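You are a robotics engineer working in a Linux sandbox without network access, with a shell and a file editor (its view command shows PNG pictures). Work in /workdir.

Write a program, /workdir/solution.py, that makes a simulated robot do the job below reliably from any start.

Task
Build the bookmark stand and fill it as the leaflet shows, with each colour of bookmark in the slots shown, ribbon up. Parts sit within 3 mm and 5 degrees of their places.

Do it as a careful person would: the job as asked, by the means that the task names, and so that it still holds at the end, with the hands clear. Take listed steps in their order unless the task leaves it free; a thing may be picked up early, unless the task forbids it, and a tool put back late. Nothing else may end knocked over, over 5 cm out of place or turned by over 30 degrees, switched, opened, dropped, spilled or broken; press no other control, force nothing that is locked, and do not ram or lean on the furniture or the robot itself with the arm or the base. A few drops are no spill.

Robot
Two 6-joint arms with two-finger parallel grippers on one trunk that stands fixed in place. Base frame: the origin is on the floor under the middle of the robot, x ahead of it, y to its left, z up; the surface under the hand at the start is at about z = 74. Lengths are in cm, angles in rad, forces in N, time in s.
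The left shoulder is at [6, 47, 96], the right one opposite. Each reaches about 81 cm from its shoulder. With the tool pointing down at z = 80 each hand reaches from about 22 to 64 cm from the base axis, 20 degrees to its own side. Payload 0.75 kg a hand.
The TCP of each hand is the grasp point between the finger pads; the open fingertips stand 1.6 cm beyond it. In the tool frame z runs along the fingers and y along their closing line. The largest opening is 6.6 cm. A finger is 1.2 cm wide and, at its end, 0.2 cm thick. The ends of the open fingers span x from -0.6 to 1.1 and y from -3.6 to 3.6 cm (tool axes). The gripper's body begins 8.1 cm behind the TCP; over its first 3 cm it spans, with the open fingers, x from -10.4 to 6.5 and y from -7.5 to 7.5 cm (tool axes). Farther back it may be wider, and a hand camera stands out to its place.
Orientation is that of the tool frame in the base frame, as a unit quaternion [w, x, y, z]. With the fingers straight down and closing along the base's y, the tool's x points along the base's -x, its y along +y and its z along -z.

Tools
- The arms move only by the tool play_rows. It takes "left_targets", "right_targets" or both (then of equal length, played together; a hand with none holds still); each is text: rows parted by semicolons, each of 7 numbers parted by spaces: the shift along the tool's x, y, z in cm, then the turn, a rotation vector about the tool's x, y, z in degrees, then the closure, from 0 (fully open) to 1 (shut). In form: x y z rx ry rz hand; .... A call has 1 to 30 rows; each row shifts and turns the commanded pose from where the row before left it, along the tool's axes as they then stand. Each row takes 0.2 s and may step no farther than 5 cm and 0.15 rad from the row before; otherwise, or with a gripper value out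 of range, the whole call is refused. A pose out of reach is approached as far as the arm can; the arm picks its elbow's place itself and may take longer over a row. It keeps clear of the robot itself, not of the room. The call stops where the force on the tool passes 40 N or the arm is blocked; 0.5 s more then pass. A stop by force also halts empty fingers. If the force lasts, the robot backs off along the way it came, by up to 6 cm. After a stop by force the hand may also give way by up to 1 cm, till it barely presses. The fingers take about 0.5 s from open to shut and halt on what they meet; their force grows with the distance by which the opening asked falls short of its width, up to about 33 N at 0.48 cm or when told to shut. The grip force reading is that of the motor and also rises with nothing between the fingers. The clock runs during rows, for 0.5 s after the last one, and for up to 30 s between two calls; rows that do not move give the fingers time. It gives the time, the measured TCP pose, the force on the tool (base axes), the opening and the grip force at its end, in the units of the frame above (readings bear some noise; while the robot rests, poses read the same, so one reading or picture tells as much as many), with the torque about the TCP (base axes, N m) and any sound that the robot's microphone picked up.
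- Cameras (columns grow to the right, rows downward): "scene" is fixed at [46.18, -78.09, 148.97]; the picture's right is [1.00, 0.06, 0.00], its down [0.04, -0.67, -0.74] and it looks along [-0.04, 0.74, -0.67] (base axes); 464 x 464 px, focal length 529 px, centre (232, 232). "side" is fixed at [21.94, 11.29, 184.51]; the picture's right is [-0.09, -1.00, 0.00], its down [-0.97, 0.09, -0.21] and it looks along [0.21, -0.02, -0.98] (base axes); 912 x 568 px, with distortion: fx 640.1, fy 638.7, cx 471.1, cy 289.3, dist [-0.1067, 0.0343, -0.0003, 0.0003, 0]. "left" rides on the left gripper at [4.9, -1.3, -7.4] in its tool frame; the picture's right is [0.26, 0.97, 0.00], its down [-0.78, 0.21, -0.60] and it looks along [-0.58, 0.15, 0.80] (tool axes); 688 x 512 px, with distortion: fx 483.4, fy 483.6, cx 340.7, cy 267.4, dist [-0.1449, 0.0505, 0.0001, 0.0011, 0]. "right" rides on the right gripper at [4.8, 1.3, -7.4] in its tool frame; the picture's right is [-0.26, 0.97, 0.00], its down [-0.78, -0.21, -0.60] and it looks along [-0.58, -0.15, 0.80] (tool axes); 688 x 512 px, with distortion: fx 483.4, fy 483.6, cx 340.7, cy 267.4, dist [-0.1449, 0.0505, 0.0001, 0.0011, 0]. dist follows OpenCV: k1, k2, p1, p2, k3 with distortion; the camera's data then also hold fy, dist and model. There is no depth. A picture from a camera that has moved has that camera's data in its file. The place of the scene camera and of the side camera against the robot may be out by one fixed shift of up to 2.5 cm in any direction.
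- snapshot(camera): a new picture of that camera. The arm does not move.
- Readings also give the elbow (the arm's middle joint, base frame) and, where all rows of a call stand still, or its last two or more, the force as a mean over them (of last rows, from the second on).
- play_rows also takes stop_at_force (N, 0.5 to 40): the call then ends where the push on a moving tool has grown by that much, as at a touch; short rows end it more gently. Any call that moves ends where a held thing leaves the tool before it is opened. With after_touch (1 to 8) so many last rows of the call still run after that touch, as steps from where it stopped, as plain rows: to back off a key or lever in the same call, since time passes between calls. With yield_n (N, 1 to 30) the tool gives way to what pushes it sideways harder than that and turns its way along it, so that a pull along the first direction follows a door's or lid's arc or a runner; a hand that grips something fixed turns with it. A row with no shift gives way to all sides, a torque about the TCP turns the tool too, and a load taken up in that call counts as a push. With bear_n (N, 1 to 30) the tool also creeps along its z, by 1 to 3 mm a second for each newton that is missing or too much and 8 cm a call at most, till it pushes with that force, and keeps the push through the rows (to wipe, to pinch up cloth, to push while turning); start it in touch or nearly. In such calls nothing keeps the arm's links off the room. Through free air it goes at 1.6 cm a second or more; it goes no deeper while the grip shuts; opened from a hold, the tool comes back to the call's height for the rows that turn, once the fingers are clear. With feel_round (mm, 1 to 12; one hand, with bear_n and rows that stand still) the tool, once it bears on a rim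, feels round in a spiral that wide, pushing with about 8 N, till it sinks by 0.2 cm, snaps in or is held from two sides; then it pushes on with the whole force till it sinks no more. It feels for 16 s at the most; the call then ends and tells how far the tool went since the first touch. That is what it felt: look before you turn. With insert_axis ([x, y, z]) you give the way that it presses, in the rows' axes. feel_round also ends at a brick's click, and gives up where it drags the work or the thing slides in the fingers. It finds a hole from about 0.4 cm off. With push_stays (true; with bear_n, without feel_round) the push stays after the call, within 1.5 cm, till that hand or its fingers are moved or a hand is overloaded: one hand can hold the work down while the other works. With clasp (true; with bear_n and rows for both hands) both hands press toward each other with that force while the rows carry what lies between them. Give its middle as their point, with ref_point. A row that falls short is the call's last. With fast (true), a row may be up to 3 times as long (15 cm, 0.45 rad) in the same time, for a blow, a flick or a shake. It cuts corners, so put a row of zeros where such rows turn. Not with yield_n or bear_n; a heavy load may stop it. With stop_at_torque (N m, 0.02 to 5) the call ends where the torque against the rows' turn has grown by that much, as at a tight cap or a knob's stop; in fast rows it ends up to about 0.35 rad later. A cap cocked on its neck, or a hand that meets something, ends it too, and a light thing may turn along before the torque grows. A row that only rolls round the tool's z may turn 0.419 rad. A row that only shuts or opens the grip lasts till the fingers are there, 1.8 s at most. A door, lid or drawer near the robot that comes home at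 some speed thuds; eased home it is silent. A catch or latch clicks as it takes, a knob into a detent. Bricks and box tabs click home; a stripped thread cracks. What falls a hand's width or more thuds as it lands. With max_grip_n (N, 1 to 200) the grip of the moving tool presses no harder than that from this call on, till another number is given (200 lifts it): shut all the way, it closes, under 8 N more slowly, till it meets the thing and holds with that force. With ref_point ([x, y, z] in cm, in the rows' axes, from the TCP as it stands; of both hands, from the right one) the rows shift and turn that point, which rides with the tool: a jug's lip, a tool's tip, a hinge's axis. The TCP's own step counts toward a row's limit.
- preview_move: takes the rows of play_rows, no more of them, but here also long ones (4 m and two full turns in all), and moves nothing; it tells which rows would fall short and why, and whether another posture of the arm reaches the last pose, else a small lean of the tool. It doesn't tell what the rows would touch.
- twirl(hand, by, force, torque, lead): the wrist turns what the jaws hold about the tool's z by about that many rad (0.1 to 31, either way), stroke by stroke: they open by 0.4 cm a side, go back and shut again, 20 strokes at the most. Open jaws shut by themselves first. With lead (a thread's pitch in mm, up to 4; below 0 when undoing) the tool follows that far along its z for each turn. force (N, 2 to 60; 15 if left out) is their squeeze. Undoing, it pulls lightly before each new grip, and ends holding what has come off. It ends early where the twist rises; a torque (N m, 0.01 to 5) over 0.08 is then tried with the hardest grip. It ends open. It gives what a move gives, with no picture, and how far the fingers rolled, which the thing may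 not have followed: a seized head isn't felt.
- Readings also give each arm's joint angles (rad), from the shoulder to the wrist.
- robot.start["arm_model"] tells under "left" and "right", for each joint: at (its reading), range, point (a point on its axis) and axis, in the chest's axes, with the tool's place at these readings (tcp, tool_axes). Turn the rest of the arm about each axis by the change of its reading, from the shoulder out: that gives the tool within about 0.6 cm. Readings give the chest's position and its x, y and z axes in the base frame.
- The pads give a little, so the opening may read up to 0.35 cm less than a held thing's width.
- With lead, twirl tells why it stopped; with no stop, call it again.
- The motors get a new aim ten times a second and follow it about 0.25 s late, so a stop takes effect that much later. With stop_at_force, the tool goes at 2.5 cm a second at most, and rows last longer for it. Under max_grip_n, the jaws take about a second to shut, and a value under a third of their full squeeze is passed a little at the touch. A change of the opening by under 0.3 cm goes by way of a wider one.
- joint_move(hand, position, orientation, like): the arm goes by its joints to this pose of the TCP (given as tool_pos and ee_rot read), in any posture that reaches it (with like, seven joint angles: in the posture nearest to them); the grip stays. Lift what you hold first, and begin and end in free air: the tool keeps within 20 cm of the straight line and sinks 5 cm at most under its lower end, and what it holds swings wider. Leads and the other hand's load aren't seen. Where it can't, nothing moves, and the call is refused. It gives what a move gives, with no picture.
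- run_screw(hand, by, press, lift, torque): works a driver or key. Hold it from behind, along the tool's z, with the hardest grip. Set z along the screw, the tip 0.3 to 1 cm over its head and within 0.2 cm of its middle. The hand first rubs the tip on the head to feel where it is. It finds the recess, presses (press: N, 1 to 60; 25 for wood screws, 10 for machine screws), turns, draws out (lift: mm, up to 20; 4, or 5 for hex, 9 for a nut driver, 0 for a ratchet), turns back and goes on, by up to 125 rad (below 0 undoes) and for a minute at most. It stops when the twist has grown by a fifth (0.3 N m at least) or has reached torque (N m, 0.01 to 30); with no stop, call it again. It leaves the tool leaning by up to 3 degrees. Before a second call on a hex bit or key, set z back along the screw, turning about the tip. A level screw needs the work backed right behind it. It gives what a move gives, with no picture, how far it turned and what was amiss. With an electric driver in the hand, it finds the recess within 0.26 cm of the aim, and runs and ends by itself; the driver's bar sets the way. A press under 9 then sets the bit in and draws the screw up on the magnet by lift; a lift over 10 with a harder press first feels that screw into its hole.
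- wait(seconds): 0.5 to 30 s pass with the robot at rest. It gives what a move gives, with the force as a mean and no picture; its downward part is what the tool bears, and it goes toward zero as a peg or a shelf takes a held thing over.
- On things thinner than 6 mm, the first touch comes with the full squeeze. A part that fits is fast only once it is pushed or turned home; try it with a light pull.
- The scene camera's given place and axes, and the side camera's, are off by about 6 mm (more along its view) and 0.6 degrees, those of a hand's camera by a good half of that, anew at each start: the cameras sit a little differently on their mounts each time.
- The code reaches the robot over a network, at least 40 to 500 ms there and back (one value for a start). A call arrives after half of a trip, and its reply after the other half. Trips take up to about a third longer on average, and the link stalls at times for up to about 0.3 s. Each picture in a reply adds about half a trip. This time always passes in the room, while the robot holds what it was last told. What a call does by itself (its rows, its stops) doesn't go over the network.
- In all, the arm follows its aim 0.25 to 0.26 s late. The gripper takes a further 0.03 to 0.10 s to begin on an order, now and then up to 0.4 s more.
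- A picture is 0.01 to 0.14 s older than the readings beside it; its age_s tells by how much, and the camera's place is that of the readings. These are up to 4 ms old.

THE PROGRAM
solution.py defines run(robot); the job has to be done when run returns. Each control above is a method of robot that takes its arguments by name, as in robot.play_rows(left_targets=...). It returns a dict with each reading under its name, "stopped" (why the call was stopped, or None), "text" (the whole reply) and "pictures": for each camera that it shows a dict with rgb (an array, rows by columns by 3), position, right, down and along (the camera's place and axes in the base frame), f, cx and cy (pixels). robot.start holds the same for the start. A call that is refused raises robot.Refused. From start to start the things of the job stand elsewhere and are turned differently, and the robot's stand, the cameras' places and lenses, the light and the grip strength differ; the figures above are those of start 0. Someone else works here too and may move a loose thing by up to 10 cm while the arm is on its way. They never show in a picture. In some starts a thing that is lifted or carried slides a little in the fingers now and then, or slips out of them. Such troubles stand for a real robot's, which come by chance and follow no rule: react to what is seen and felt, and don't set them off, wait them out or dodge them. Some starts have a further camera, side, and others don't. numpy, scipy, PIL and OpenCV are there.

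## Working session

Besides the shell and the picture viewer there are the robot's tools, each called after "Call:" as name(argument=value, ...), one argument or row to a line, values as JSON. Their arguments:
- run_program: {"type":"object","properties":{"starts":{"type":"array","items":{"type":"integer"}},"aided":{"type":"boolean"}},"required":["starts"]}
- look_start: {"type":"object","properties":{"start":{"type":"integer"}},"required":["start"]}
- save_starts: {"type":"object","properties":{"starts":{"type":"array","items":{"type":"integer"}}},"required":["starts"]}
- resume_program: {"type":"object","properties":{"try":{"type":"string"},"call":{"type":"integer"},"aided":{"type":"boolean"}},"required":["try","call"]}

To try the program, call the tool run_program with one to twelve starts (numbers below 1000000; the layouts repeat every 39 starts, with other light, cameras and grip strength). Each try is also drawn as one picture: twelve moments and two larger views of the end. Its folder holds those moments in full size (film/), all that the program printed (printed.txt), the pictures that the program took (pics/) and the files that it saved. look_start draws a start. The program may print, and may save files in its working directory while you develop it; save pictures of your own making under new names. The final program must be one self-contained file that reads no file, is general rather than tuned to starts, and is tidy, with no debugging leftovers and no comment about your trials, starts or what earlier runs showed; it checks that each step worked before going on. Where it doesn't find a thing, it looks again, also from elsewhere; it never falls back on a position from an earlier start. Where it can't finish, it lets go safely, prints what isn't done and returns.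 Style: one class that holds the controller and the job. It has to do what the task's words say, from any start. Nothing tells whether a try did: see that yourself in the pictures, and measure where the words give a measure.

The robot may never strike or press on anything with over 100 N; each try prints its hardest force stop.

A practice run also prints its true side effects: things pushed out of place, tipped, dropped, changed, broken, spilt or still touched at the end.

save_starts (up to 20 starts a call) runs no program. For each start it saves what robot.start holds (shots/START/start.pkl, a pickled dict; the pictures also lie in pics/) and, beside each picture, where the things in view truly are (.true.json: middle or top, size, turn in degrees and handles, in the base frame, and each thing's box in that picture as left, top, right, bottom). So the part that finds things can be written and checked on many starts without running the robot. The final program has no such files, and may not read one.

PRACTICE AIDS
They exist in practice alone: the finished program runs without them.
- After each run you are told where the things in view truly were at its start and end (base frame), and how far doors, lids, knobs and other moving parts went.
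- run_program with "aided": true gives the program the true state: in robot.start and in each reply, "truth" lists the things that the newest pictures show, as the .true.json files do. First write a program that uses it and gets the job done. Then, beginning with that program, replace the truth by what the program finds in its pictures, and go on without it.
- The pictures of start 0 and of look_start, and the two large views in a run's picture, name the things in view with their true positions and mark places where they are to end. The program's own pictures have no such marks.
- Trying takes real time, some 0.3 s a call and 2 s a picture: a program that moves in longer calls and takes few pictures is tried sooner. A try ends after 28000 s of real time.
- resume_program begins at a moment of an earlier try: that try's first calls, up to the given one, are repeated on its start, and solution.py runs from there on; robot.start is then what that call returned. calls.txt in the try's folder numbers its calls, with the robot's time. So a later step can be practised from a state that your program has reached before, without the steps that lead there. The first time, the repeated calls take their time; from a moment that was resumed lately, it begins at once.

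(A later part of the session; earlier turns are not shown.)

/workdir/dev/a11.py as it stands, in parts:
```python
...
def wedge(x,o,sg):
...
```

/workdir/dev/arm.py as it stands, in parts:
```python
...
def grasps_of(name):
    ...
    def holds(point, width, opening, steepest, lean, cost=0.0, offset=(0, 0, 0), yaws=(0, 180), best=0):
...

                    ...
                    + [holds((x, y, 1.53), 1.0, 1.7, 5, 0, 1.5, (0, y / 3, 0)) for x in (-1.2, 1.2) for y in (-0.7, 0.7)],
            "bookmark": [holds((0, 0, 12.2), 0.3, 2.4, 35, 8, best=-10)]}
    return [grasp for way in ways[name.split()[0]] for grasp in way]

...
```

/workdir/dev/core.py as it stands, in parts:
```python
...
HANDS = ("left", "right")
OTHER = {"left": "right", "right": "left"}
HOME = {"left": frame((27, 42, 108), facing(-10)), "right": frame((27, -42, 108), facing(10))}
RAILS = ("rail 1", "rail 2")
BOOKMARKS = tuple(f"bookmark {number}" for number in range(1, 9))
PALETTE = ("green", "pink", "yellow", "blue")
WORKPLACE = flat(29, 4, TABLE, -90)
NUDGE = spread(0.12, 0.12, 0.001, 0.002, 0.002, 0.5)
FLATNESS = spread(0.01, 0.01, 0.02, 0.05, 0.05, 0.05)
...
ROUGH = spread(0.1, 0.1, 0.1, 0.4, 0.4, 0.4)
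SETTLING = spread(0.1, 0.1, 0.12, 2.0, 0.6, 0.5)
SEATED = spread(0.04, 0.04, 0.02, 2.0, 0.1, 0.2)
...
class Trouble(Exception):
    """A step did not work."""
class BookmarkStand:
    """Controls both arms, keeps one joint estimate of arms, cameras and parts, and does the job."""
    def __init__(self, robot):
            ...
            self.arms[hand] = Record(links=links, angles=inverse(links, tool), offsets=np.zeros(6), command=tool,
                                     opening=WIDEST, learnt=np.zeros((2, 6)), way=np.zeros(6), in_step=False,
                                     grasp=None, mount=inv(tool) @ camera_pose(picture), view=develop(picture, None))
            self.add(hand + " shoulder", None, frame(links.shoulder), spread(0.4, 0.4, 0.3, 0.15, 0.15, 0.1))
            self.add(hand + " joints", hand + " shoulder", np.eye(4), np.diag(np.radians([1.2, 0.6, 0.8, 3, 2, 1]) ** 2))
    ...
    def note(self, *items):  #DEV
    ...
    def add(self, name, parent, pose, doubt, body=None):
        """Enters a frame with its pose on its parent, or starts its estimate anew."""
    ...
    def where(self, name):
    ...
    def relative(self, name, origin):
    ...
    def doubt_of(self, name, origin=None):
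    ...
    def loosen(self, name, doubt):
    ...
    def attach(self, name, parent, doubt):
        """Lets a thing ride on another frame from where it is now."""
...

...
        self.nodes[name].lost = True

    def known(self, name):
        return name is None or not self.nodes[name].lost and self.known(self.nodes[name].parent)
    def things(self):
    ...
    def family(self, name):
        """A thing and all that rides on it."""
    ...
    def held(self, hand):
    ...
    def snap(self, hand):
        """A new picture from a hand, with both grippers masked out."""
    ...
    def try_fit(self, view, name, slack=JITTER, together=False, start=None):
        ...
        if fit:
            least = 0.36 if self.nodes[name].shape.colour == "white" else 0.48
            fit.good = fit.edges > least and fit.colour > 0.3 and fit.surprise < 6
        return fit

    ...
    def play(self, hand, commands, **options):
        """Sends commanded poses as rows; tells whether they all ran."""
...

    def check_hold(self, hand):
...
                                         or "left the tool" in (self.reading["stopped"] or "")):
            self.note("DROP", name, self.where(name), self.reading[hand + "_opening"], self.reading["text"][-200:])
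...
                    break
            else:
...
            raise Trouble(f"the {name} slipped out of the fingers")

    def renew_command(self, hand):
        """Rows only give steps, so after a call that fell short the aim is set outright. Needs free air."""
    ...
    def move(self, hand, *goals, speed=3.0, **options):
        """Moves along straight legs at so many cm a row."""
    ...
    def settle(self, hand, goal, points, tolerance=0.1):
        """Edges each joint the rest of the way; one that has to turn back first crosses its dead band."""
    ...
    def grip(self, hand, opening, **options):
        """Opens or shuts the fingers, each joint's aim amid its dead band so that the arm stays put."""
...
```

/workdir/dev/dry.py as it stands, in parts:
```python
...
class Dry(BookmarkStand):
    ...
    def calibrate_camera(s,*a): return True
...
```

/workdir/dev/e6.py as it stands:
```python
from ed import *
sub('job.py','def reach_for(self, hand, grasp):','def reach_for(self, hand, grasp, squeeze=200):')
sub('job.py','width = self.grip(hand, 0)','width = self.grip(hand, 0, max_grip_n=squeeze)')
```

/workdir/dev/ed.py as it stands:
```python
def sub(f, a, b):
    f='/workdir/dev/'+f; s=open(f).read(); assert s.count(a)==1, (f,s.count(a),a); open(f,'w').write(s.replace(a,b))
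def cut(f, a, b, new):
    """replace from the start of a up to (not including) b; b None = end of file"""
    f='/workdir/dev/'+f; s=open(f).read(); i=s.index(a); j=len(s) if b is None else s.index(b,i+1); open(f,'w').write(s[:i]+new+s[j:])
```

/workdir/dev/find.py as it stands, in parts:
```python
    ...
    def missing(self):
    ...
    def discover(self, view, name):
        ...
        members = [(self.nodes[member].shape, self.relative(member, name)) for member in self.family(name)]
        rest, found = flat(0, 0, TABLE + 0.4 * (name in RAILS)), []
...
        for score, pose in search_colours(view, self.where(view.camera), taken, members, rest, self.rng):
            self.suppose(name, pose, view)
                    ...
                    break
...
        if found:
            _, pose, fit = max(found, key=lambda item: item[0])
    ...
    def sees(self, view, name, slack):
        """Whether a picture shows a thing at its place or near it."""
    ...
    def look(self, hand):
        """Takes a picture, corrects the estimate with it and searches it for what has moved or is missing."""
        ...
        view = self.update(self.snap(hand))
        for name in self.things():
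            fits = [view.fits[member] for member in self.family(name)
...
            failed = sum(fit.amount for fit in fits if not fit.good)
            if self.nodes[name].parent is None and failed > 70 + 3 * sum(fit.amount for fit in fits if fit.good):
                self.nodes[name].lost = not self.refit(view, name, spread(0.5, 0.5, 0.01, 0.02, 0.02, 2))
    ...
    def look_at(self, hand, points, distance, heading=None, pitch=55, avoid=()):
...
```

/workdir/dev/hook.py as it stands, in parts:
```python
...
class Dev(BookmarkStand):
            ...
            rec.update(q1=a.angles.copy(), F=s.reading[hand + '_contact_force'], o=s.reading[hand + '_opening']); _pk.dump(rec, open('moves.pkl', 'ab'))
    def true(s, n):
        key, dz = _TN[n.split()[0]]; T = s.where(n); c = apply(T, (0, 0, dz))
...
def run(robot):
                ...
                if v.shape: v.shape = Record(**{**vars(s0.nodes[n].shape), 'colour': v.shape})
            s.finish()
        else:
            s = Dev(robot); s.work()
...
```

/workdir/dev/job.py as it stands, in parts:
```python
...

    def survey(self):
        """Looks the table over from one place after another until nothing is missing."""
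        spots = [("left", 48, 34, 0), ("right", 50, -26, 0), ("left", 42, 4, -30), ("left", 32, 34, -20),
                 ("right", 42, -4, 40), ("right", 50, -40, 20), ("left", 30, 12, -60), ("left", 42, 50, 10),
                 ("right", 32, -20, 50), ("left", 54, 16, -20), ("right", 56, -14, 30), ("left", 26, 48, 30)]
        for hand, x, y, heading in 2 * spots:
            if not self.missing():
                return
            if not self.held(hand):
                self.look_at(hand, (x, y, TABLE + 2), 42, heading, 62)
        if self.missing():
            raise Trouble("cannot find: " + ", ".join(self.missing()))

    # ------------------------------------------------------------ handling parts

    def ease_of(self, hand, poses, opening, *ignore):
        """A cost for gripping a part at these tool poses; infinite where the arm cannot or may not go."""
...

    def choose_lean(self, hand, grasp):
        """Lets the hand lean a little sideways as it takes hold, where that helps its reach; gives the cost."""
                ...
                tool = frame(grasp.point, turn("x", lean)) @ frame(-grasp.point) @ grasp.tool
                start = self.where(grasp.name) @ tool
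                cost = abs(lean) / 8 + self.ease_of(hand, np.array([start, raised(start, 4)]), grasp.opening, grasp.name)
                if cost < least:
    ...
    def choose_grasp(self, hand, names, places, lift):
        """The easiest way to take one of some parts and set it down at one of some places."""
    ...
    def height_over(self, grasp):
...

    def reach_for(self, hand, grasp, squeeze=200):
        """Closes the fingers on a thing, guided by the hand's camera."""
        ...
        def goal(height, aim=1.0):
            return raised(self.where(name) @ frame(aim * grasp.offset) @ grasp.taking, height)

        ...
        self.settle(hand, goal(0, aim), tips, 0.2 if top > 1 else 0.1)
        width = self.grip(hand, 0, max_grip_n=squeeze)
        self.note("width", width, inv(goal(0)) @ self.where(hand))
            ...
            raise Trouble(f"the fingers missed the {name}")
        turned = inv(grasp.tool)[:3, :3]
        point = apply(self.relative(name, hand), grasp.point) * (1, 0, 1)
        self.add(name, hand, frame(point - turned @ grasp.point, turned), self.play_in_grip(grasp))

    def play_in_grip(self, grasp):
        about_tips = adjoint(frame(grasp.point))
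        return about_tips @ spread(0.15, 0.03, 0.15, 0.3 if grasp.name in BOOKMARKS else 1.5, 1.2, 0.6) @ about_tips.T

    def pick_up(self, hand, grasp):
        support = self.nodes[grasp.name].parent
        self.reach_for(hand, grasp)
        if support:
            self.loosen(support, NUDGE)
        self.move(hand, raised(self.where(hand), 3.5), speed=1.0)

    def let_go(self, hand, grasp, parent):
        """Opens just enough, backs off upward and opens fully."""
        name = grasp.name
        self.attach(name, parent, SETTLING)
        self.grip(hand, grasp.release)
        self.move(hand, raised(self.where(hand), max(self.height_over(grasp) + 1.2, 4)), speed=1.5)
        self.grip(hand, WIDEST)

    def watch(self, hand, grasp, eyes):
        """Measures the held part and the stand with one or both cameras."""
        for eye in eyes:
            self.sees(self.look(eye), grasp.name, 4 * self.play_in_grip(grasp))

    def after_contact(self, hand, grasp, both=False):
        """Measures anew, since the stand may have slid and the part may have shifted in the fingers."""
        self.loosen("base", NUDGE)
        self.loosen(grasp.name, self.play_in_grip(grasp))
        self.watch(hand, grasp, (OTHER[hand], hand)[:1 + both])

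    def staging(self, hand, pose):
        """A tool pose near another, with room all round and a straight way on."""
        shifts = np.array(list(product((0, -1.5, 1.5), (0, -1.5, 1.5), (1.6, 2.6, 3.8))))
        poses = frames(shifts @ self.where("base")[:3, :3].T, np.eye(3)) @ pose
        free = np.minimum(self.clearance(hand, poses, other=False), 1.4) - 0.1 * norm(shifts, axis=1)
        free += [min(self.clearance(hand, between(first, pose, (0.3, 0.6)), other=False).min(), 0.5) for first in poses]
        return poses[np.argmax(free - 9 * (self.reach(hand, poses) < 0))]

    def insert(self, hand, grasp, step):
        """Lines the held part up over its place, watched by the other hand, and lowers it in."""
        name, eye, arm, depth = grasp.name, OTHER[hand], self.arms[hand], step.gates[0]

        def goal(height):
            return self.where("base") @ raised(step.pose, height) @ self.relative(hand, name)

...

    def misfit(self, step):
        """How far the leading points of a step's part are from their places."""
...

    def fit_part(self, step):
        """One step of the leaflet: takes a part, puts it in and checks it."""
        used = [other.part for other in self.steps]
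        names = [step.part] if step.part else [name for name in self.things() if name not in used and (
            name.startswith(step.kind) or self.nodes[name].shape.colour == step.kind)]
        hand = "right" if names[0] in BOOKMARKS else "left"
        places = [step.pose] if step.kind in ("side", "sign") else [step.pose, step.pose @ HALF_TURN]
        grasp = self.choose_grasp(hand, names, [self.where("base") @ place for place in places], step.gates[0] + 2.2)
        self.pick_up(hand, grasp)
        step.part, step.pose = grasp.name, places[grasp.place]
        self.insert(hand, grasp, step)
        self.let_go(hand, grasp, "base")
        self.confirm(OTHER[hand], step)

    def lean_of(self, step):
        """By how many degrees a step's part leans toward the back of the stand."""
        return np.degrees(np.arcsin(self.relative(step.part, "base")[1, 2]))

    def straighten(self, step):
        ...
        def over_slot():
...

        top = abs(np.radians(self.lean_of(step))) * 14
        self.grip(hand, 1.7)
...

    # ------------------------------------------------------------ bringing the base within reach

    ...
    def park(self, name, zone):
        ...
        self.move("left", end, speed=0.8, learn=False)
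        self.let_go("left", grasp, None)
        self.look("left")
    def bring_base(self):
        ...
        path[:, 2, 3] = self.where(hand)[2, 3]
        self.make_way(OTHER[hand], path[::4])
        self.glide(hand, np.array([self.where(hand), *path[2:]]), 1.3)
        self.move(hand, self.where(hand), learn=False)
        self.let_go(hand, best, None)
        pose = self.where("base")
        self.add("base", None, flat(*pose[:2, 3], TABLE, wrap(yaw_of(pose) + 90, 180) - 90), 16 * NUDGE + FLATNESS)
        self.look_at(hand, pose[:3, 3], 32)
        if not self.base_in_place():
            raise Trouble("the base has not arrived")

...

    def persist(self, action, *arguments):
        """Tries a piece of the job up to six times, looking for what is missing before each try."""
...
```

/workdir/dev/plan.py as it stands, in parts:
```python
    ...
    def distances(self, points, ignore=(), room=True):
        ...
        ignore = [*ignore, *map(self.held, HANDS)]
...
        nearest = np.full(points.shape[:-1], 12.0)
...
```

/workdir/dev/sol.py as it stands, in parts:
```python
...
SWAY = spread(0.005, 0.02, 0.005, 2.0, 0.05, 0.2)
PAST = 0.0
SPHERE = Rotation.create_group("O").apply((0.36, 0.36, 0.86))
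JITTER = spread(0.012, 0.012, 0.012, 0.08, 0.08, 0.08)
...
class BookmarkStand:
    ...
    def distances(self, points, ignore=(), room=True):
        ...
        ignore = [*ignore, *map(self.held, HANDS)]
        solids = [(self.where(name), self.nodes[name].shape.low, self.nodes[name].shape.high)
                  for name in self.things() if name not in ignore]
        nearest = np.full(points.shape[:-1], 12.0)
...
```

```bash
cd /workdir/dev && cp job.py job_ctx4.bak && cp find.py find_ctx4.bak && cp core.py core_ctx4.bak && cat > /tmp/e1.py <<'E'
import sys; sys.path.insert(0,'/workdir/dev')
from ed import *
# ---- core: slips
cut('core.py','    def check_hold(self, hand):','    def renew_command','''    def check_hold(self, hand):
        """Notices a part that has left the fingers. Over the place it came from or goes to, it has fallen in there."""
        name, arm = self.held(hand), self.arms[hand]
        if name and not arm.opening and (self.reading[hand + "_opening"] < 0.1
                                         or "left the tool" in (self.reading["stopped"] or "")):
            self.note("DROP", name, self.where(name), self.reading[hand + "_opening"], self.reading["text"][-200:])
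            for parent, pose in arm.grasp.places:
                if norm((self.relative(name, parent) - pose)[:3, 3] * (1, 1, 0.15)) < 0.7:
                    self.add(name, parent, pose, 4 * SETTLING)
                    break
            else:
                self.lose(name)
            raise Trouble(f"the {name} slipped out of the fingers")

''')
sub('core.py','''    def known(self, name):''','''    def lose(self, name):
        """Notes that a part has fallen; it is to be sought on the table below."""
        self.add(name, None, flat(*self.where(name)[:2, 3], TABLE) @ frame(rotation=turn("x", 90)), ROUGH)
        self.nodes[name].lost = True

    def known(self, name):''')
sub('core.py','in_step=False,\n','in_step=False,\n                                     grasp=None,\n')
sub('core.py','''grasp=None,
                                     mount=''','''grasp=None, mount=''')
sub('core.py','PAST = 0.0\n','')
# ---- plan: lost things stay obstacles
sub('plan.py','''        solids = [(self.where(name), self.nodes[name].shape.low, self.nodes[name].shape.high)
                  for name in self.things() if name not in ignore]''','''        solids = [(self.where(name), node.shape.low, node.shape.high)
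                  for name, node in self.nodes.items() if node.shape and name not in ignore]''')
# ---- find
sub('find.py','''        rest, found = flat(0, 0, TABLE + 0.4 * (name in RAILS)), []
''','''        rest, found = flat(0, 0, TABLE + 0.4 * (name in RAILS)), []
        node, last_place, doubt = self.nodes[name], self.where(name), self.doubt.copy()
''')
sub('find.py','''        self.nodes[name].lost = True
        if found:''','''        node.pose, node.lost, self.doubt = last_place, True, doubt
        if found:''')
sub('find.py','''        for name in self.things():
            fits = [view.fits[member] for member in self.family(name) if member in view.fits]
            failed = sum(fit.amount for fit in fits if not fit.good)
''','''        for name in self.things():
            fits = [view.fits[member] for member in self.family(name)
                    if member in view.fits and self.nodes[member].shape.colour != "white"]
            failed = sum(fit.amount for fit in fits if not fit.good)
''')
E
python3 /tmp/e1.py; sed -n '/def fit_edges/,$p' vis.py
```

```text
def fit_edges(view, members, pose, doubt, scene, rng):
    """Fits a rigid group of shapes, expected at a pose in the camera's axes, to the picture's edges."""
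    offset, fit = np.zeros(6), None
    for stage in range(5):
        placed = [(body, pose @ twist(offset) @ local) for body, local in members]
        groups = [(body, visible_edges(view, body, where, scene + placed)) for body, where in placed]
        groups = [(body, edges) for body, edges in groups if len(edges.points)]
        if sum(edges.weight.sum() for _, edges in groups) < 6:
            return None
        points, gradient, weight, outline = (np.concatenate([getattr(edges, key) for _, edges in groups])
                                             for key in ("points", "gradient", "weight", "outline"))
        slopes = np.hstack([gradient, np.cross(points, gradient)]) @ adjoint(pose @ twist(offset))
        blur = np.percentile(np.sqrt(((slopes @ doubt) * slopes).sum(1)), 90)
        wide = stage == 0 and blur > 1.2 or stage == 1 and blur > 8
        reach = int(np.clip(3.5 * blur, 6, 14 if stage else 100)) if wide else 3
        contrast, strength, appeal, inner = (np.concatenate(part) for part in zip(
            *(edge_profiles(view, edges, body.colour, reach) for body, edges in groups)))
        if wide:
            narrowed = doubt if stage == 0 else inv(inv(doubt) + slopes.T @ slopes / (6 * len(slopes)))
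            step = scatter_search(appeal, weight, slopes, narrowed, 0 * offset, rng)
            offset = untwist(twist(offset) @ twist(step))
            continue
        peaks = (contrast[:, 1:-1] >= contrast[:, 2:]) & (contrast[:, 1:-1] > contrast[:, :-2])
        rows = np.arange(len(peaks))
        at = 1 + np.argmax(peaks * appeal[:, 1:-1] * np.exp(-np.arange(1 - reach, reach) ** 2 / 8), 1)
        found = peaks[rows, at - 1]
        low, top, high = (contrast[rows, at + k] for k in (-1, 0, 1))
        miss = np.where(found, at - reach + 0.5 * (low - high) / np.minimum(low - 2 * top + high, -1e-6), 0)
        step = np.zeros(6)
        for width in (1.5, 1.0, 0.8, 0.8):
            trust = weight * found * appeal[rows, at] / (1 + ((miss - slopes @ step) / width) ** 2) ** 2
            swelling = trust * outline / np.sqrt(trust @ outline + BLOOM ** -2)
            pull = slopes.T * trust - np.outer(slopes.T @ swelling, swelling)
            information = pull @ slopes
            step = np.linalg.solve(information + inv(doubt), pull @ miss - inv(doubt) @ offset)
        offset = untwist(twist(offset) @ twist(step))
        on_edge = found & (strength[rows, at] > 0.3) & (np.abs(miss - slopes @ step) < 1.1)
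        settled = fit is not None or np.abs(slopes @ step).max() < 0.7
        across = weight[:, None] * slopes[:, :3] ** 2 / (slopes[:, :3] ** 2).sum(1)[:, None]
        fit = Record(pose=pose @ twist(offset), information=information, amount=weight.sum(),
                     weakest=((on_edge @ across + 1.5) / (across.sum(0) + 3)).min(),
                     edges=np.average(on_edge, weights=weight), colour=np.average(inner[:, reach], weights=weight),
                     share=sum(edges.share for _, edges in groups) / len(members),
                     surprise=np.sqrt(offset @ inv(doubt) @ offset))
        if settled:
            break
    return fit


def surface_points(body, count, rng):
    """Random points on the faces of a shape's boxes, the underside left out."""
    size = body.high - body.low
    area = (size.prod(1)[:, None] / size * (2, 2, 1)).ravel()
    box, axis = np.divmod(rng.choice(len(area), count, p=area / area.sum()), 3)
    where = rng.uniform(0.04, 0.96, (count, 3))
    where[np.arange(count), axis] = np.where(axis == 2, 1, rng.integers(2, size=count))
    return body.low[box] + where * size[box]


def paint(mask, view, corners):
    """Marks the outline of a convex solid, given in the camera's axes."""
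    if (corners[:, 2] > 1).all():
        cv2.fillConvexPoly(mask, cv2.convexHull(project(view, corners).astype(np.int32)), 1)


def search_colours(view, camera, taken, members, rest, rng, count=3):
    """The likeliest places on the table of a group of shapes that rests in a given attitude, by colour alone."""
    patches = [(body.colour, apply(rest @ local, surface_points(body, 16 if index else 90, rng)))
               for index, (body, local) in enumerate(members)]
    corners = apply(rest, members[0][0].points)
    low, high = corners.min(0), corners.max(0)
    ring = rng.uniform(-1, 1, (40, 2))
    ring[np.arange(40), np.arange(40) % 2] = np.where(np.arange(40) % 4 < 2, 1, -1)
    ring = np.c_[(low + high)[:2] / 2 + ring * ((high - low)[:2] / 2 + 2), np.full(40, low[2] + 0.5)]
    chroma, free = view.chroma[::2, ::2], (view.covered | taken)[::2, ::2] == 0
    like = {colour: likeness(chroma, colour) for colour in {"mat"} | {colour for colour, _ in patches}}
    strange = 1 - np.max([like[colour] for colour, _ in patches], 0)
    layers = [((like[colour] * (1 - like["mat"]) - 0.7 * like["mat"] - 0.25 * strange) * free, points)
              for colour, points in patches]
    layers.append((-like[patches[0][0]] * free, ring))

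    def look_up(image, points):
        pixels = project(view, apply(inv(camera), points))
        return pick(image, pixels / 2) * in_picture(view, pixels)

    def score(spots):
        rotations, shifts = turn("z", spots[:, 2:]).transpose(0, 2, 1), (spots * (1, 1, 0))[:, None]
        own, *riders, around = (look_up(image, points @ rotations + shifts).mean(1) for image, points in layers)
        riders = np.mean(riders or [own], 0)
        return 0.15 * (own + riders) + 0.7 * np.minimum(own, riders) + around

    spots = rng.uniform((18, -60, -180), (68, 65, 180), (40000, 3))
    anchors = rng.choice(patches[0][1], len(spots))
    anchors = np.einsum("nij,nj->ni", turn("z", spots[:, 2:]), anchors) + spots * (1, 1, 0)
    lure = 1e-6 + np.maximum(look_up(layers[0][0], anchors), 0).astype(float)
    spots = spots[rng.choice(len(spots), 2000, p=lure / lure.sum())] + rng.normal(size=(2000, 3)) * (1, 1, 10)
    marks = score(spots)
    found = []
    for _ in range(count):
        best = spots[np.argmax(marks)]
        for step in (3, 2, 1.2, 0.6, 0.3):
            draws = np.vstack([best, best + step * rng.normal(size=(120, 3)) * (1, 1, 3)])
            scores = score(draws)
            best = draws[np.argmax(scores)]
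        found.append((scores.max(), flat(best[0], best[1], 0, best[2]) @ rest))
        for spot in (best, spots[np.argmax(marks)]):
            marks[(norm(spots[:, :2] - spot[:2], axis=1) < 3) & (np.abs(wrap(spots[:, 2] - spot[2])) < 25)] = -np.inf
    return sorted(found, key=lambda item: -item[0])
```

```bash
cd /workdir/dev && cat > /tmp/e2.py <<'E'
import sys; sys.path.insert(0,'/workdir/dev')
from ed import *
sub('find.py','''            fits = [view.fits[member] for member in self.family(name)
                    if member in view.fits and self.nodes[member].shape.colour != "white"]
            failed = sum(fit.amount for fit in fits if not fit.good)
''','''            fits = [view.fits[member] for member in self.family(name) if member in view.fits]
            failed = sum(fit.amount for fit in fits if not fit.good and not fit.faint)
''')
sub('core.py','''            least = 0.36 if self.nodes[name].shape.colour == "white" else 0.48
            fit.good = fit.edges > least and fit.colour > 0.3 and fit.surprise < 6
''','''            fit.faint = self.nodes[name].shape.colour == "white"
            fit.good = fit.edges > (0.36 if fit.faint else 0.48) and fit.colour > 0.3 and fit.surprise < 6
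''')
cut('job.py','    def survey(self):','    # ------------------------------------------------------------ handling parts','''    def survey(self):
        """Looks the table over from one place after another until nothing that is needed is missing."""
        def needed():
            return [name for name in self.missing() if name == "base" or not any(map(self.held, HANDS))]

        spots = [("left", 48, 34, 0), ("right", 50, -26, 0), ("left", 42, 4, -30), ("left", 32, 34, -20),
                 ("right", 42, -4, 40), ("right", 50, -40, 20), ("left", 30, 12, -60), ("left", 42, 50, 10),
                 ("right", 32, -20, 50), ("left", 54, 16, -20), ("right", 56, -14, 30), ("left", 26, 48, 30)]
        last_seen = [self.where(name)[:3, 3] for name in needed()]
        for hand, x, y, heading in [(HANDS[int(y < 0)], x, y, None) for x, y, z in last_seen if z > 0] + 2 * spots:
            if needed() and not self.held(hand):
                self.look_at(hand, (x, y, TABLE + 2), 42, heading, 62)
        if needed():
            raise Trouble("cannot find the " + " or the ".join(needed()))

''')
sub('job.py','''                start = self.where(grasp.name) @ tool
''','''                start = self.upright(grasp.name) @ tool
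''')
sub('job.py','''    def choose_lean(self''','''    def upright(self, name):
        """The pose in which to take a thing. A bookmark that is drawn out leaning wedges in its slot."""
        pose = self.where(name)
        return flat(*pose[:3, 3], yaw_of(pose)) if name in BOOKMARKS else pose

    def choose_lean(self''')
sub('job.py','def reach_for(self, hand, grasp, squeeze=200):','def reach_for(self, hand, grasp):')
sub('job.py','return raised(self.where(name) @ frame(aim * grasp.offset)','return raised(self.upright(name) @ frame(aim * grasp.offset)')
sub('job.py','self.grip(hand, 0, max_grip_n=squeeze)','self.grip(hand, 0, max_grip_n=FULL_GRIP)')
sub('job.py','''self.play_in_grip(grasp))

    def play_in_grip''','''self.play_in_grip(grasp))
        self.arms[hand].grasp = grasp

    def play_in_grip''')
sub('job.py','''        turned = inv(grasp.tool)[:3, :3]
''','''        grasp.places = [(self.nodes[name].parent, self.nodes[name].pose)]
        turned = inv(grasp.tool)[:3, :3]
''')
cut('job.py','    def pick_up(self','    def staging(','''    def pick_up(self, hand, grasp):
        """Lifts a thing off what it stands in. A bookmark is held lightly till it is out, so that it cannot wedge."""
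        support = self.nodes[grasp.name].parent
        self.reach_for(hand, grasp)
        start = self.where(hand)
        self.move(hand, raised(start, 3.5), speed=1.0, max_grip_n=LIGHT_GRIP if grasp.name in BOOKMARKS else FULL_GRIP)
        self.grip(hand, 0, max_grip_n=FULL_GRIP)
        if support:
            self.loosen(support, NUDGE)
            if self.came_along(hand, support, start):
                self.move(hand, start, speed=0.5, learn=False)
                self.let_go(hand, support)
                self.loosen(support, 16 * NUDGE)
                self.add(grasp.name, *grasp.places[0], SETTLING)
                raise Trouble(f"the {support} came up with the {grasp.name}")

    def came_along(self, hand, support, start):
        """Whether the hand's camera sees a support better where it would hang than where it stood."""
        view, slack = self.snap(hand), spread(0.15, 0.15, 0.3, 2, 2, 0.5)
        hanging = self.relative(hand, view.camera) @ inv(start) @ self.where(support)
        fits = [self.try_fit(view, support, slack, together=True, start=pose) for pose in (None, hanging)]
        stayed, lifted = (fit.edges * fit.colour if fit else 0 for fit in fits)
        self.note("support", support, stayed, lifted)
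        return lifted > max(1.3 * stayed, 0.25)

    def let_go(self, hand, parent):
        """Opens just enough, backs off upward and opens fully."""
        grasp = self.arms[hand].grasp
        self.attach(grasp.name, parent, SETTLING)
        self.grip(hand, grasp.release)
        self.move(hand, raised(self.where(hand), max(self.height_over(grasp) + 1.2, 4)), speed=1.5)
        self.grip(hand, WIDEST)

    def views_of(self, eye, step, first=None, avoid=()):
        """Yields pictures of a step's place, each from elsewhere; the first from where the eye is, if no side is given."""
        ends = leading_points(step.part) + (0, 0, step.gates[0] + 0.5)
        for aside in (first, 20, 70, 45):
            points = apply(self.where("base") @ step.pose, [*ends, (0, 0, 12 if step.part in BOOKMARKS else 2)])
            if aside is None:
                view = self.look(eye)
            else:
                heading = yaw_of(self.where("base")) + 90 + (aside if eye == "right" else -aside)
                view = self.look_at(eye, points, 28, heading, 52 if "back row" in step.label else 38, avoid)
            if view and self.known("base"):
                yield view

    def watch(self, hand, step, first=None):
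        """Measures the held part against the stand with the other hand's camera."""
        grasp = self.arms[hand].grasp
        end = self.where("base") @ step.pose @ self.relative(hand, grasp.name)
        views = self.views_of(OTHER[hand], step, first, [end])
        if not any(self.sees(view, grasp.name, 4 * self.play_in_grip(grasp)) for view in views):
            raise Trouble(f"the {grasp.name} and its place cannot be seen")

    def after_contact(self, hand, step):
        """Measures anew, since the stand may have slid and the part may have shifted in the fingers."""
        self.loosen("base", NUDGE)
        self.loosen(step.part, self.play_in_grip(self.arms[hand].grasp))
        self.watch(hand, step)

''')
cut('job.py','    def insert(self','    def misfit(','''    def insert(self, hand, step):
        """Lines the held part up over its place, watched by the other hand, and lowers it in."""
        name, arm, depth = step.part, self.arms[hand], step.gates[0]
        slack = 4 * self.play_in_grip(arm.grasp)

        def goal(height):
            return self.where("base") @ raised(step.pose, height) @ self.relative(hand, name)

        def height():
            return self.misfit(step)[:, 2].max()

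        def passes(gate):
            """The arm scatters about as much as the fit allows, so it may take several light tries."""
            for attempt in range(6):
                if attempt or height() > gate + 0.7:
                    self.move(hand, goal(gate + 0.4), speed=0.4, learn=False)
                if attempt and (name in BOOKMARKS or attempt % 2 == 0):
                    self.after_contact(hand, step)
                    self.sees(self.look(hand), name, slack)
                self.settle(hand, goal(gate + 0.35), apply(self.relative(name, hand), leading_points(name)), 0.17)
                self.note("settled", self.misfit(step).ravel())
                self.move(hand, goal(gate - 0.45), speed=0.3, learn=False)
                self.note("entry", gate, self.misfit(step).ravel(), self.reading[hand + "_contact_force"])
                if height() > gate - 0.3 and np.abs(self.misfit(step)[:, :2]).max() < 0.2:
                    self.play(hand, [raised(arm.command, -0.3)] * 2)
                self.after_contact(hand, step)
                self.note("seen", self.misfit(step).ravel())
                if height() < gate - 0.2:
                    return True
                if norm(self.misfit(step) - (0, 0, gate), axis=1).max() > 1.2:
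                    break
                if height() > gate + 0.25:  # it was stopped, so it is lower than it seems
                    self.nodes[name].pose = self.nodes[name].pose @ frame((0, 0, gate - height()))
            return False

        def seats():
            self.move(hand, goal(-0.15), speed=0.4, learn=False)
            self.note("down", self.misfit(step).ravel(), self.reading[hand + "_contact_force"])
            self.after_contact(hand, step)
            self.note("seen", self.misfit(step).ravel())
            return np.abs(self.misfit(step)).max() < min(step.gates[-1] - 0.4, 0.6)

        self.travel(hand, self.staging(hand, goal(depth + 0.6)))
        self.loosen(name, slack)
        self.watch(hand, step, 45)
        self.sees(self.look(hand), name, slack)
        self.note("in hand", arm.grasp.tool @ self.relative(name, hand))
        for _ in range(3):
            self.move(hand, goal(depth + 0.6), speed=1.0)
            self.watch(hand, step)
            self.sees(self.look(hand), name, slack)
            self.note("hover", self.misfit(step).ravel(), np.sqrt(np.diag(self.doubt_of(name, "base"))) * (1, 1, 1, 57, 57, 57))
            if all(passes(gate) for gate in step.gates) and seats():
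                return
            self.move(hand, raised(self.where(hand), depth + 0.8 - self.misfit(step)[:, 2].min()), speed=0.6, learn=False)
            self.after_contact(hand, step)
        raise Trouble(f"the {name} does not go in")

    def confirm(self, eye, step):
        """Checks that a part sits in its place, from more sides if in doubt."""
        seen = False
        for view in self.views_of(eye, step):
            if self.sees(view, step.part, 4 * SETTLING):
                seen = True
                self.note("PLACED", step.label, inv(step.pose) @ self.relative(step.part, "base"))
                if norm(self.misfit(step), axis=1).max() < 0.3:
                    lean = untwist(inv(step.pose) @ self.relative(step.part, "base")) * (0, 0, 0, 1, 0, 0)
                    self.add(step.part, "base", step.pose @ twist(lean * (step.part in BOOKMARKS)), SEATED)
                    step.done = True
                    return
            self.loosen(step.part, SETTLING)
        if not seen:
            self.lose(step.part)
        raise Trouble(f"the {step.label} does not sit in its place")

''')
cut('job.py','    def fit_part(self','    def lean_of(','''    def fit_part(self, step):
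        """One step of the leaflet: takes a part unless it is in hand, puts it in and checks it."""
        hand = "right" if step.kind in PALETTE else "left"
        if not self.held(hand):
            used = [other.part for other in self.steps]
            names = [step.part] if step.part else [name for name in self.things() if name not in used and (
                name.startswith(step.kind) or self.nodes[name].shape.colour == step.kind)]
            places = [step.pose] if step.kind in ("side", "sign") else [step.pose, step.pose @ HALF_TURN]
            grasp = self.choose_grasp(hand, names, [self.where("base") @ place for place in places], step.gates[0] + 2.2)
            self.pick_up(hand, grasp)
            step.part, step.pose = grasp.name, places[grasp.place]
            grasp.places.append(("base", step.pose))
        self.insert(hand, step)
        self.let_go(hand, "base")
        self.confirm(OTHER[hand], step)

''')
sub('job.py','self.let_go("left", grasp, None)','self.let_go("left", None)')
sub('job.py','self.let_go(hand, best, None)','self.let_go(hand, None)')
sub('core.py','WORKPLACE = ','LIGHT_GRIP, FULL_GRIP = 3, 200\nWORKPLACE = ')
sub('arm.py','holds((0, 0, 12.2), 0.3, 2.4, 35, 8, best=-10)','holds((0, 0, 12.2), 0.3, 3.0, 45, 0, best=-10)')
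E
python3 /tmp/e2.py
```

```text
(no output)
```

```bash
cd /workdir/dev && cat > /tmp/e3.py <<'E'
import sys; sys.path.insert(0,'/workdir/dev')
from ed import *
cut('job.py','        top = abs(np.radians(self.lean_of(step))) * 14','    # ------------------------------------------------------------ bringing','''        top, tips = abs(np.radians(self.lean_of(step))) * 13.5, FINGERTIP[None]
        self.grip(hand, 1.5)
        self.travel(hand, self.staging(hand, goal(top, 2.5)))
        self.move(hand, goal(top, 2.5))
        self.settle(hand, goal(top, 2.5), tips, 0.2)
        self.move(hand, goal(top), *([goal(1.6)] if top < 0.85 else []), goal(0.2), speed=0.7)
        self.look(hand)
        if not self.known("base"):
            raise Trouble("the stand has moved")
        self.move(hand, goal(-0.13), speed=0.2, learn=False)
        self.settle(hand, goal(-0.13), tips, 0.12)
        self.grip(hand, 0.45, max_grip_n=LIGHT_GRIP)
        self.note("nudge", name, self.lean_of(step), way * apply(inv(over_slot()) @ self.where(hand), FINGERTIP)[1], self.reading[hand + "_opening"], apply(inv(over_slot()) @ self.where(hand), FINGERTIP)[2], self.steps.index(step) - 6)
        self.grip(hand, 2.2, max_grip_n=FULL_GRIP)
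        self.move(hand, goal(0, 4), speed=1.5)

    def inspect(self):
        """Looks at the stand from both ends and checks that every part is still in its place."""
        points = apply(self.where("base"), [(0, -2.2, 19), (0, 3.4, 22), (0, -6, 6)])
        heading, verdicts = yaw_of(self.where("base")) + 90, {step.part: [] for step in self.steps}
        for hand, aside in (("left", -55), ("right", 55)):
            view = self.look_at(hand, points, 34, heading + aside, 40)
            for name in verdicts.keys() & (view.fits if view else ()):
                if view.fits[name].amount > 30:
                    verdicts[name].append(self.sees(view, name, SETTLING))
        if not self.known("base"):
            raise Trouble("the stand has moved")
        for step in self.steps:
            step.done = any(verdicts[step.part] or [True]) and norm(self.misfit(step), axis=1).max() < 0.3

    def tidy_bookmarks(self):
        """Straightens the bookmarks that have tipped in their slots, the back row first."""
        self.inspect()
        for _ in range(4):
            self.note("leans", np.array([self.lean_of(step) for step in self.steps[6:]]))
            leaning = [step for step in self.steps[::-1]
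                       if step.done and step.part in BOOKMARKS and abs(self.lean_of(step)) > 1.5]
            if not leaning:
                break
            for step in leaning:
                self.straighten(step)
            self.inspect()

''')
sub('job.py','''        self.make_way(OTHER[hand], path[::4])
        self.glide(hand, np.array([self.where(hand), *path[2:]]), 1.3)
        self.move(hand, self.where(hand), learn=False)
        self.let_go(hand, None)
        pose = self.where("base")
        self.add("base", None, flat(*pose[:2, 3], TABLE, wrap(yaw_of(pose) + 90, 180) - 90), 16 * NUDGE + FLATNESS)
''','''        try:
            self.make_way(OTHER[hand], path[::4])
            self.glide(hand, np.array([self.where(hand), *path[2:]]), 1.3)
            self.move(hand, self.where(hand), learn=False)
        finally:
            self.let_go(hand, None)
            pose = self.where("base")
            self.add("base", None, flat(*pose[:2, 3], TABLE, wrap(yaw_of(pose) + 90, 180) - 90), 16 * NUDGE + FLATNESS)
''')
s=open('/workdir/dev/job.py').read()
s=s[:s.index('    def persist(self')]+'''    def put_down(self, hand):
        """Sets what a hand holds on a free spot of the table."""
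        points = apply(self.where(self.held(hand)), self.nodes[self.held(hand)].shape.points[::5])
        shifts = self.rng.uniform((-20, -30, 0), (20, 30, 0), (300, 3)) + (0, 0, TABLE + 0.1 - points[:, 2].min())
        poses, points = frames(shifts, np.eye(3)) @ self.where(hand), points + shifts[:, None]
        free = np.minimum(self.distances(points, room=False), points[..., 0] - 18).min(1)
        barred = (self.reach(hand, poses) < 0.05) | (self.clearance(hand, raised(poses, 4), other=False) < 2)
        goal = poses[np.argmax(free - 99 * barred)]
        self.travel(hand, raised(goal, 4))
        self.move(hand, goal, speed=0.8, learn=False)
        self.let_go(hand, None)

    def back_off(self, keep):
        """Lifts both hands clear and empties them, except of the parts to keep."""
        for hand in HANDS:
            if self.clearance(hand, self.where(hand)[None], other=False)[0] < 1:
                self.move(hand, raised(self.where(hand), 4), speed=1.0, learn=False)
            if not self.held(hand):
                self.grip(hand, WIDEST)
            elif self.held(hand) not in keep:
                self.put_down(hand)

    def retire(self):
        self.back_off(keep=())
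        for hand in HANDS:
            self.travel(hand, HOME[hand])

    def persist(self, action, *arguments):
        """Tries a piece of the job up to six times, first looking for what is missing; tells whether it worked."""
        self.note("STEP", arguments[0].label if arguments else action.__name__)
        for attempt in range(6):
            try:
                if attempt:
                    self.back_off(keep=[step.part for step in self.steps])
                if action != self.retire and not self.survey():
                    return False
                action(*arguments)
                return True
            except Trouble as trouble:
                print(f"Trouble: {trouble}.")
                self.note("TROUBLE", str(trouble))
        return False

    def work(self):
        for hand in HANDS:
            self.calibrate_camera(hand, self.snap(hand))
        if self.persist(self.sort_bookmarks) and self.persist(self.bring_base):
            self.build()
        self.persist(self.retire)
        undone = [step.label for step in self.steps if not step.done]
        print(f"Not in place: {', '.join(undone)}." if undone else "The stand is built and filled.")
        self.note("DONE", undone)

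    def build(self):
        if all(step.done or self.persist(self.fit_part, step) for step in self.steps):
            self.persist(self.tidy_bookmarks)


def run(robot):
    BookmarkStand(robot).work()
'''
open('/workdir/dev/job.py','w').write(s)
sub('job.py','''        if needed():
            raise Trouble("cannot find the " + " or the ".join(needed()))
''','''        if needed():
            print(f"Cannot find: {', '.join(needed())}.")
        return not needed()
''')
sub('job.py','until nothing that is needed is missing."""','until all that is needed is found; tells whether it is."""')
sub('hook.py','            s.finish()\n','            s.finish()\n')
sub('hook.py','    def true(s, n):','''    def finish(s): s.build(); s.persist(s.retire); s.note('DONE', [t.label for t in s.steps if not t.done])
    def true(s, n):''')
E
python3 /tmp/e3.py; cat build.py dry.py; tail -12 ../runs/020_start48/log.txt | cut -c1-150; ls ../runs/020_start4[78]/st/*.state | tail -20
```

```text
"""build.py [tail.py]  -> dev/sol.py (library) and solution.py (= library + tail); 'final' strips dev lines"""
import sys,os,re
D='/workdir/dev/'
s=open(D+'geo.py').read()
for f in ['parts','arm','vis','core','plan','find','job']:
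    if os.path.exists(D+f+'.py'):
        t=open(D+f+'.py').read().split('#---\n',1)[1]
        s+=t if t.startswith('\n') else '\n\n'+t
open(D+'sol.py','w').write(s)
if sys.argv[1:]==['final']:
    s=''.join(l for l in s.splitlines(True) if '#DEV' not in l and 'self.note(' not in l)
    s=re.sub(r'\n\n\n(    \S)',r'\n\n\1',s)
    open('/workdir/solution.py','w').write(s)
elif sys.argv[1:]:
    open('/workdir/solution.py','w').write(s+''.join('\n\n'+open(D+f).read().split('#---\n',1)[-1] for f in ['hook.py']+[a for a in sys.argv[1:] if a!='dev']))
"""kinematic dry run of the planner on all layouts (no pictures)"""
from show import *
import pickle,sys,time,traceback
from sol import *
np.set_printoptions(linewidth=200,suppress=True,precision=1,legacy='1.25')
import sol,os
if os.environ.get('W'): x,y,w=map(float,os.environ['W'].split(','));sol.WORKPLACE=flat(x,y,74,w)
L=pickle.load(open('/workdir/dev/layouts.pkl','rb'))
class Dry(BookmarkStand):
    def note(s,*a):
        if a[0]=='grasp': s.out.append('%s:%d,%.0f/%d/%.1f'%(a[1].replace('bookmark ','b').replace('side ','s').replace('rail ','r').replace('back board','bb')+('*' if a[3][1] else ''),a[4],a[6],a[5],a[2]))
        if a[0]=='slide': s.out.append('%s c%.1f t%d sp%.1f'%(a[1][0],*a[2:]))
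    def look(s,hand): return Record(fits={})
    def sees(s,*a): return True
    def sort_bookmarks(s): pass
    def renew_command(s,h): pass
    def snap(s,h): return None
    def calibrate_camera(s,*a): return True
    def follow(s,hand,poses,**k):
        m=s.reach(hand,np.array(poses)).min()
        if m<-.03: s.out.append('REACH%.2f'%m)
        s.rows+=len(poses);s.set_angles(hand,poses[-1]);return True
    def grip(s,hand,o,**k): s.reading[hand+'_opening']=max(o,s.g.width);return max(o,s.g.width)
    def reach_for(s,h,g): s.g=g;super().reach_for(h,g)
    def route(s,h,g,n=60):
        r=super().route(h,g,n)
        if r[0]<-.3 and n==60: s.out.append('route%s%.1f'%(h[0],r[0]))
        return r
    def viewpoint(s,*a):
        r=super().viewpoint(*a)
        if r is None: s.out.append('NOVIEW')
        elif os.environ.get('VW') and s.held(OTHER[a[0]]):
            e=apply(inv(s.where('base'))@r@s.nodes[a[0]+' camera'].pose,(0,0,0))-apply(inv(s.where('base')),a[1][:2].mean(0));eye=(r@s.nodes[a[0]+' camera'].pose)[:3,3]
            hid=sum(hidden((eye-p)[None],[(s.nodes[n].shape,frame(-p)@s.where(n)) for n in s.things() if s.nodes[n].parent not in HANDS])[0] for p in a[1])
            s.out.append('<a%.0f p%.0f h%d>'%(np.degrees(np.arctan2(abs(e[0]),-e[1])),np.degrees(np.arcsin(e[2]/norm(e))),hid))
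        return r
for k in map(int,sys.argv[1:]):
    st=pickle.load(open(f'/workdir/shots/{k}/start.pkl','rb'));s=Dry(Fake(st));s.out=[];s.rows=0;r=0;t=time.time()
    for c,T in L[k]:
        if c=='orange': r+=1
        n={'pine':'base','orange':'rail %d'%r,'rack':'rack','holder':'holder'}.get(c)
        if n: s.add(n,None,T,ROUGH)
    s.add('room',None,s.where('rack'),JITTER)
    for n in BOOKMARKS: s.nodes[n].shape.colour=min(L[k],key=lambda x:norm((x[1]-s.where(n))[:3,3]))[0]
    try: s.work()
    except Trouble as e: s.out.append('TROUBLE '+str(e))
    print(k,'%.0fs %d'%(time.time()-t,s.rows),*s.out,flush=True)
    ~~~~~~~~~~~~~~~~~~~^^
  File "solution.py", line 1541, in tidy_bookmarks
    self.straighten(step)
    ~~~~~~~~~~~~~~~^^^^^^
  File "solution.py", line 1518, in straighten
    self.travel(hand, goal(top, 4))
    ~~~~~~~~~~~^^^^^^^^^^^^^^^^^^^^
  File "solution.py", line 1080, in travel
    raise Trouble(f"the {hand} arm finds no free way")
<run_path>.Trouble: the right arm finds no free way

632|1260| END real 1100 cpu 81
../runs/020_start47/st/step390.state
../runs/020_start47/st/step416.state
../runs/020_start47/st/step438.state
../runs/020_start47/st/step54.state
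../runs/020_start47/st/step76.state
../runs/020_start48/st/step113.state
../runs/020_start48/st/step155.state
../runs/020_start48/st/step184.state
../runs/020_start48/st/step212.state
../runs/020_start48/st/step237.state
../runs/020_start48/st/step264.state
../runs/020_start48/st/step28.state
../runs/020_start48/st/step289.state
../runs/020_start48/st/step313.state
../runs/020_start48/st/step336.state
../runs/020_start48/st/step368.state
../runs/020_start48/st/step392.state
../runs/020_start48/st/step416.state
../runs/020_start48/st/step62.state
../runs/020_start48/st/step86.state
```

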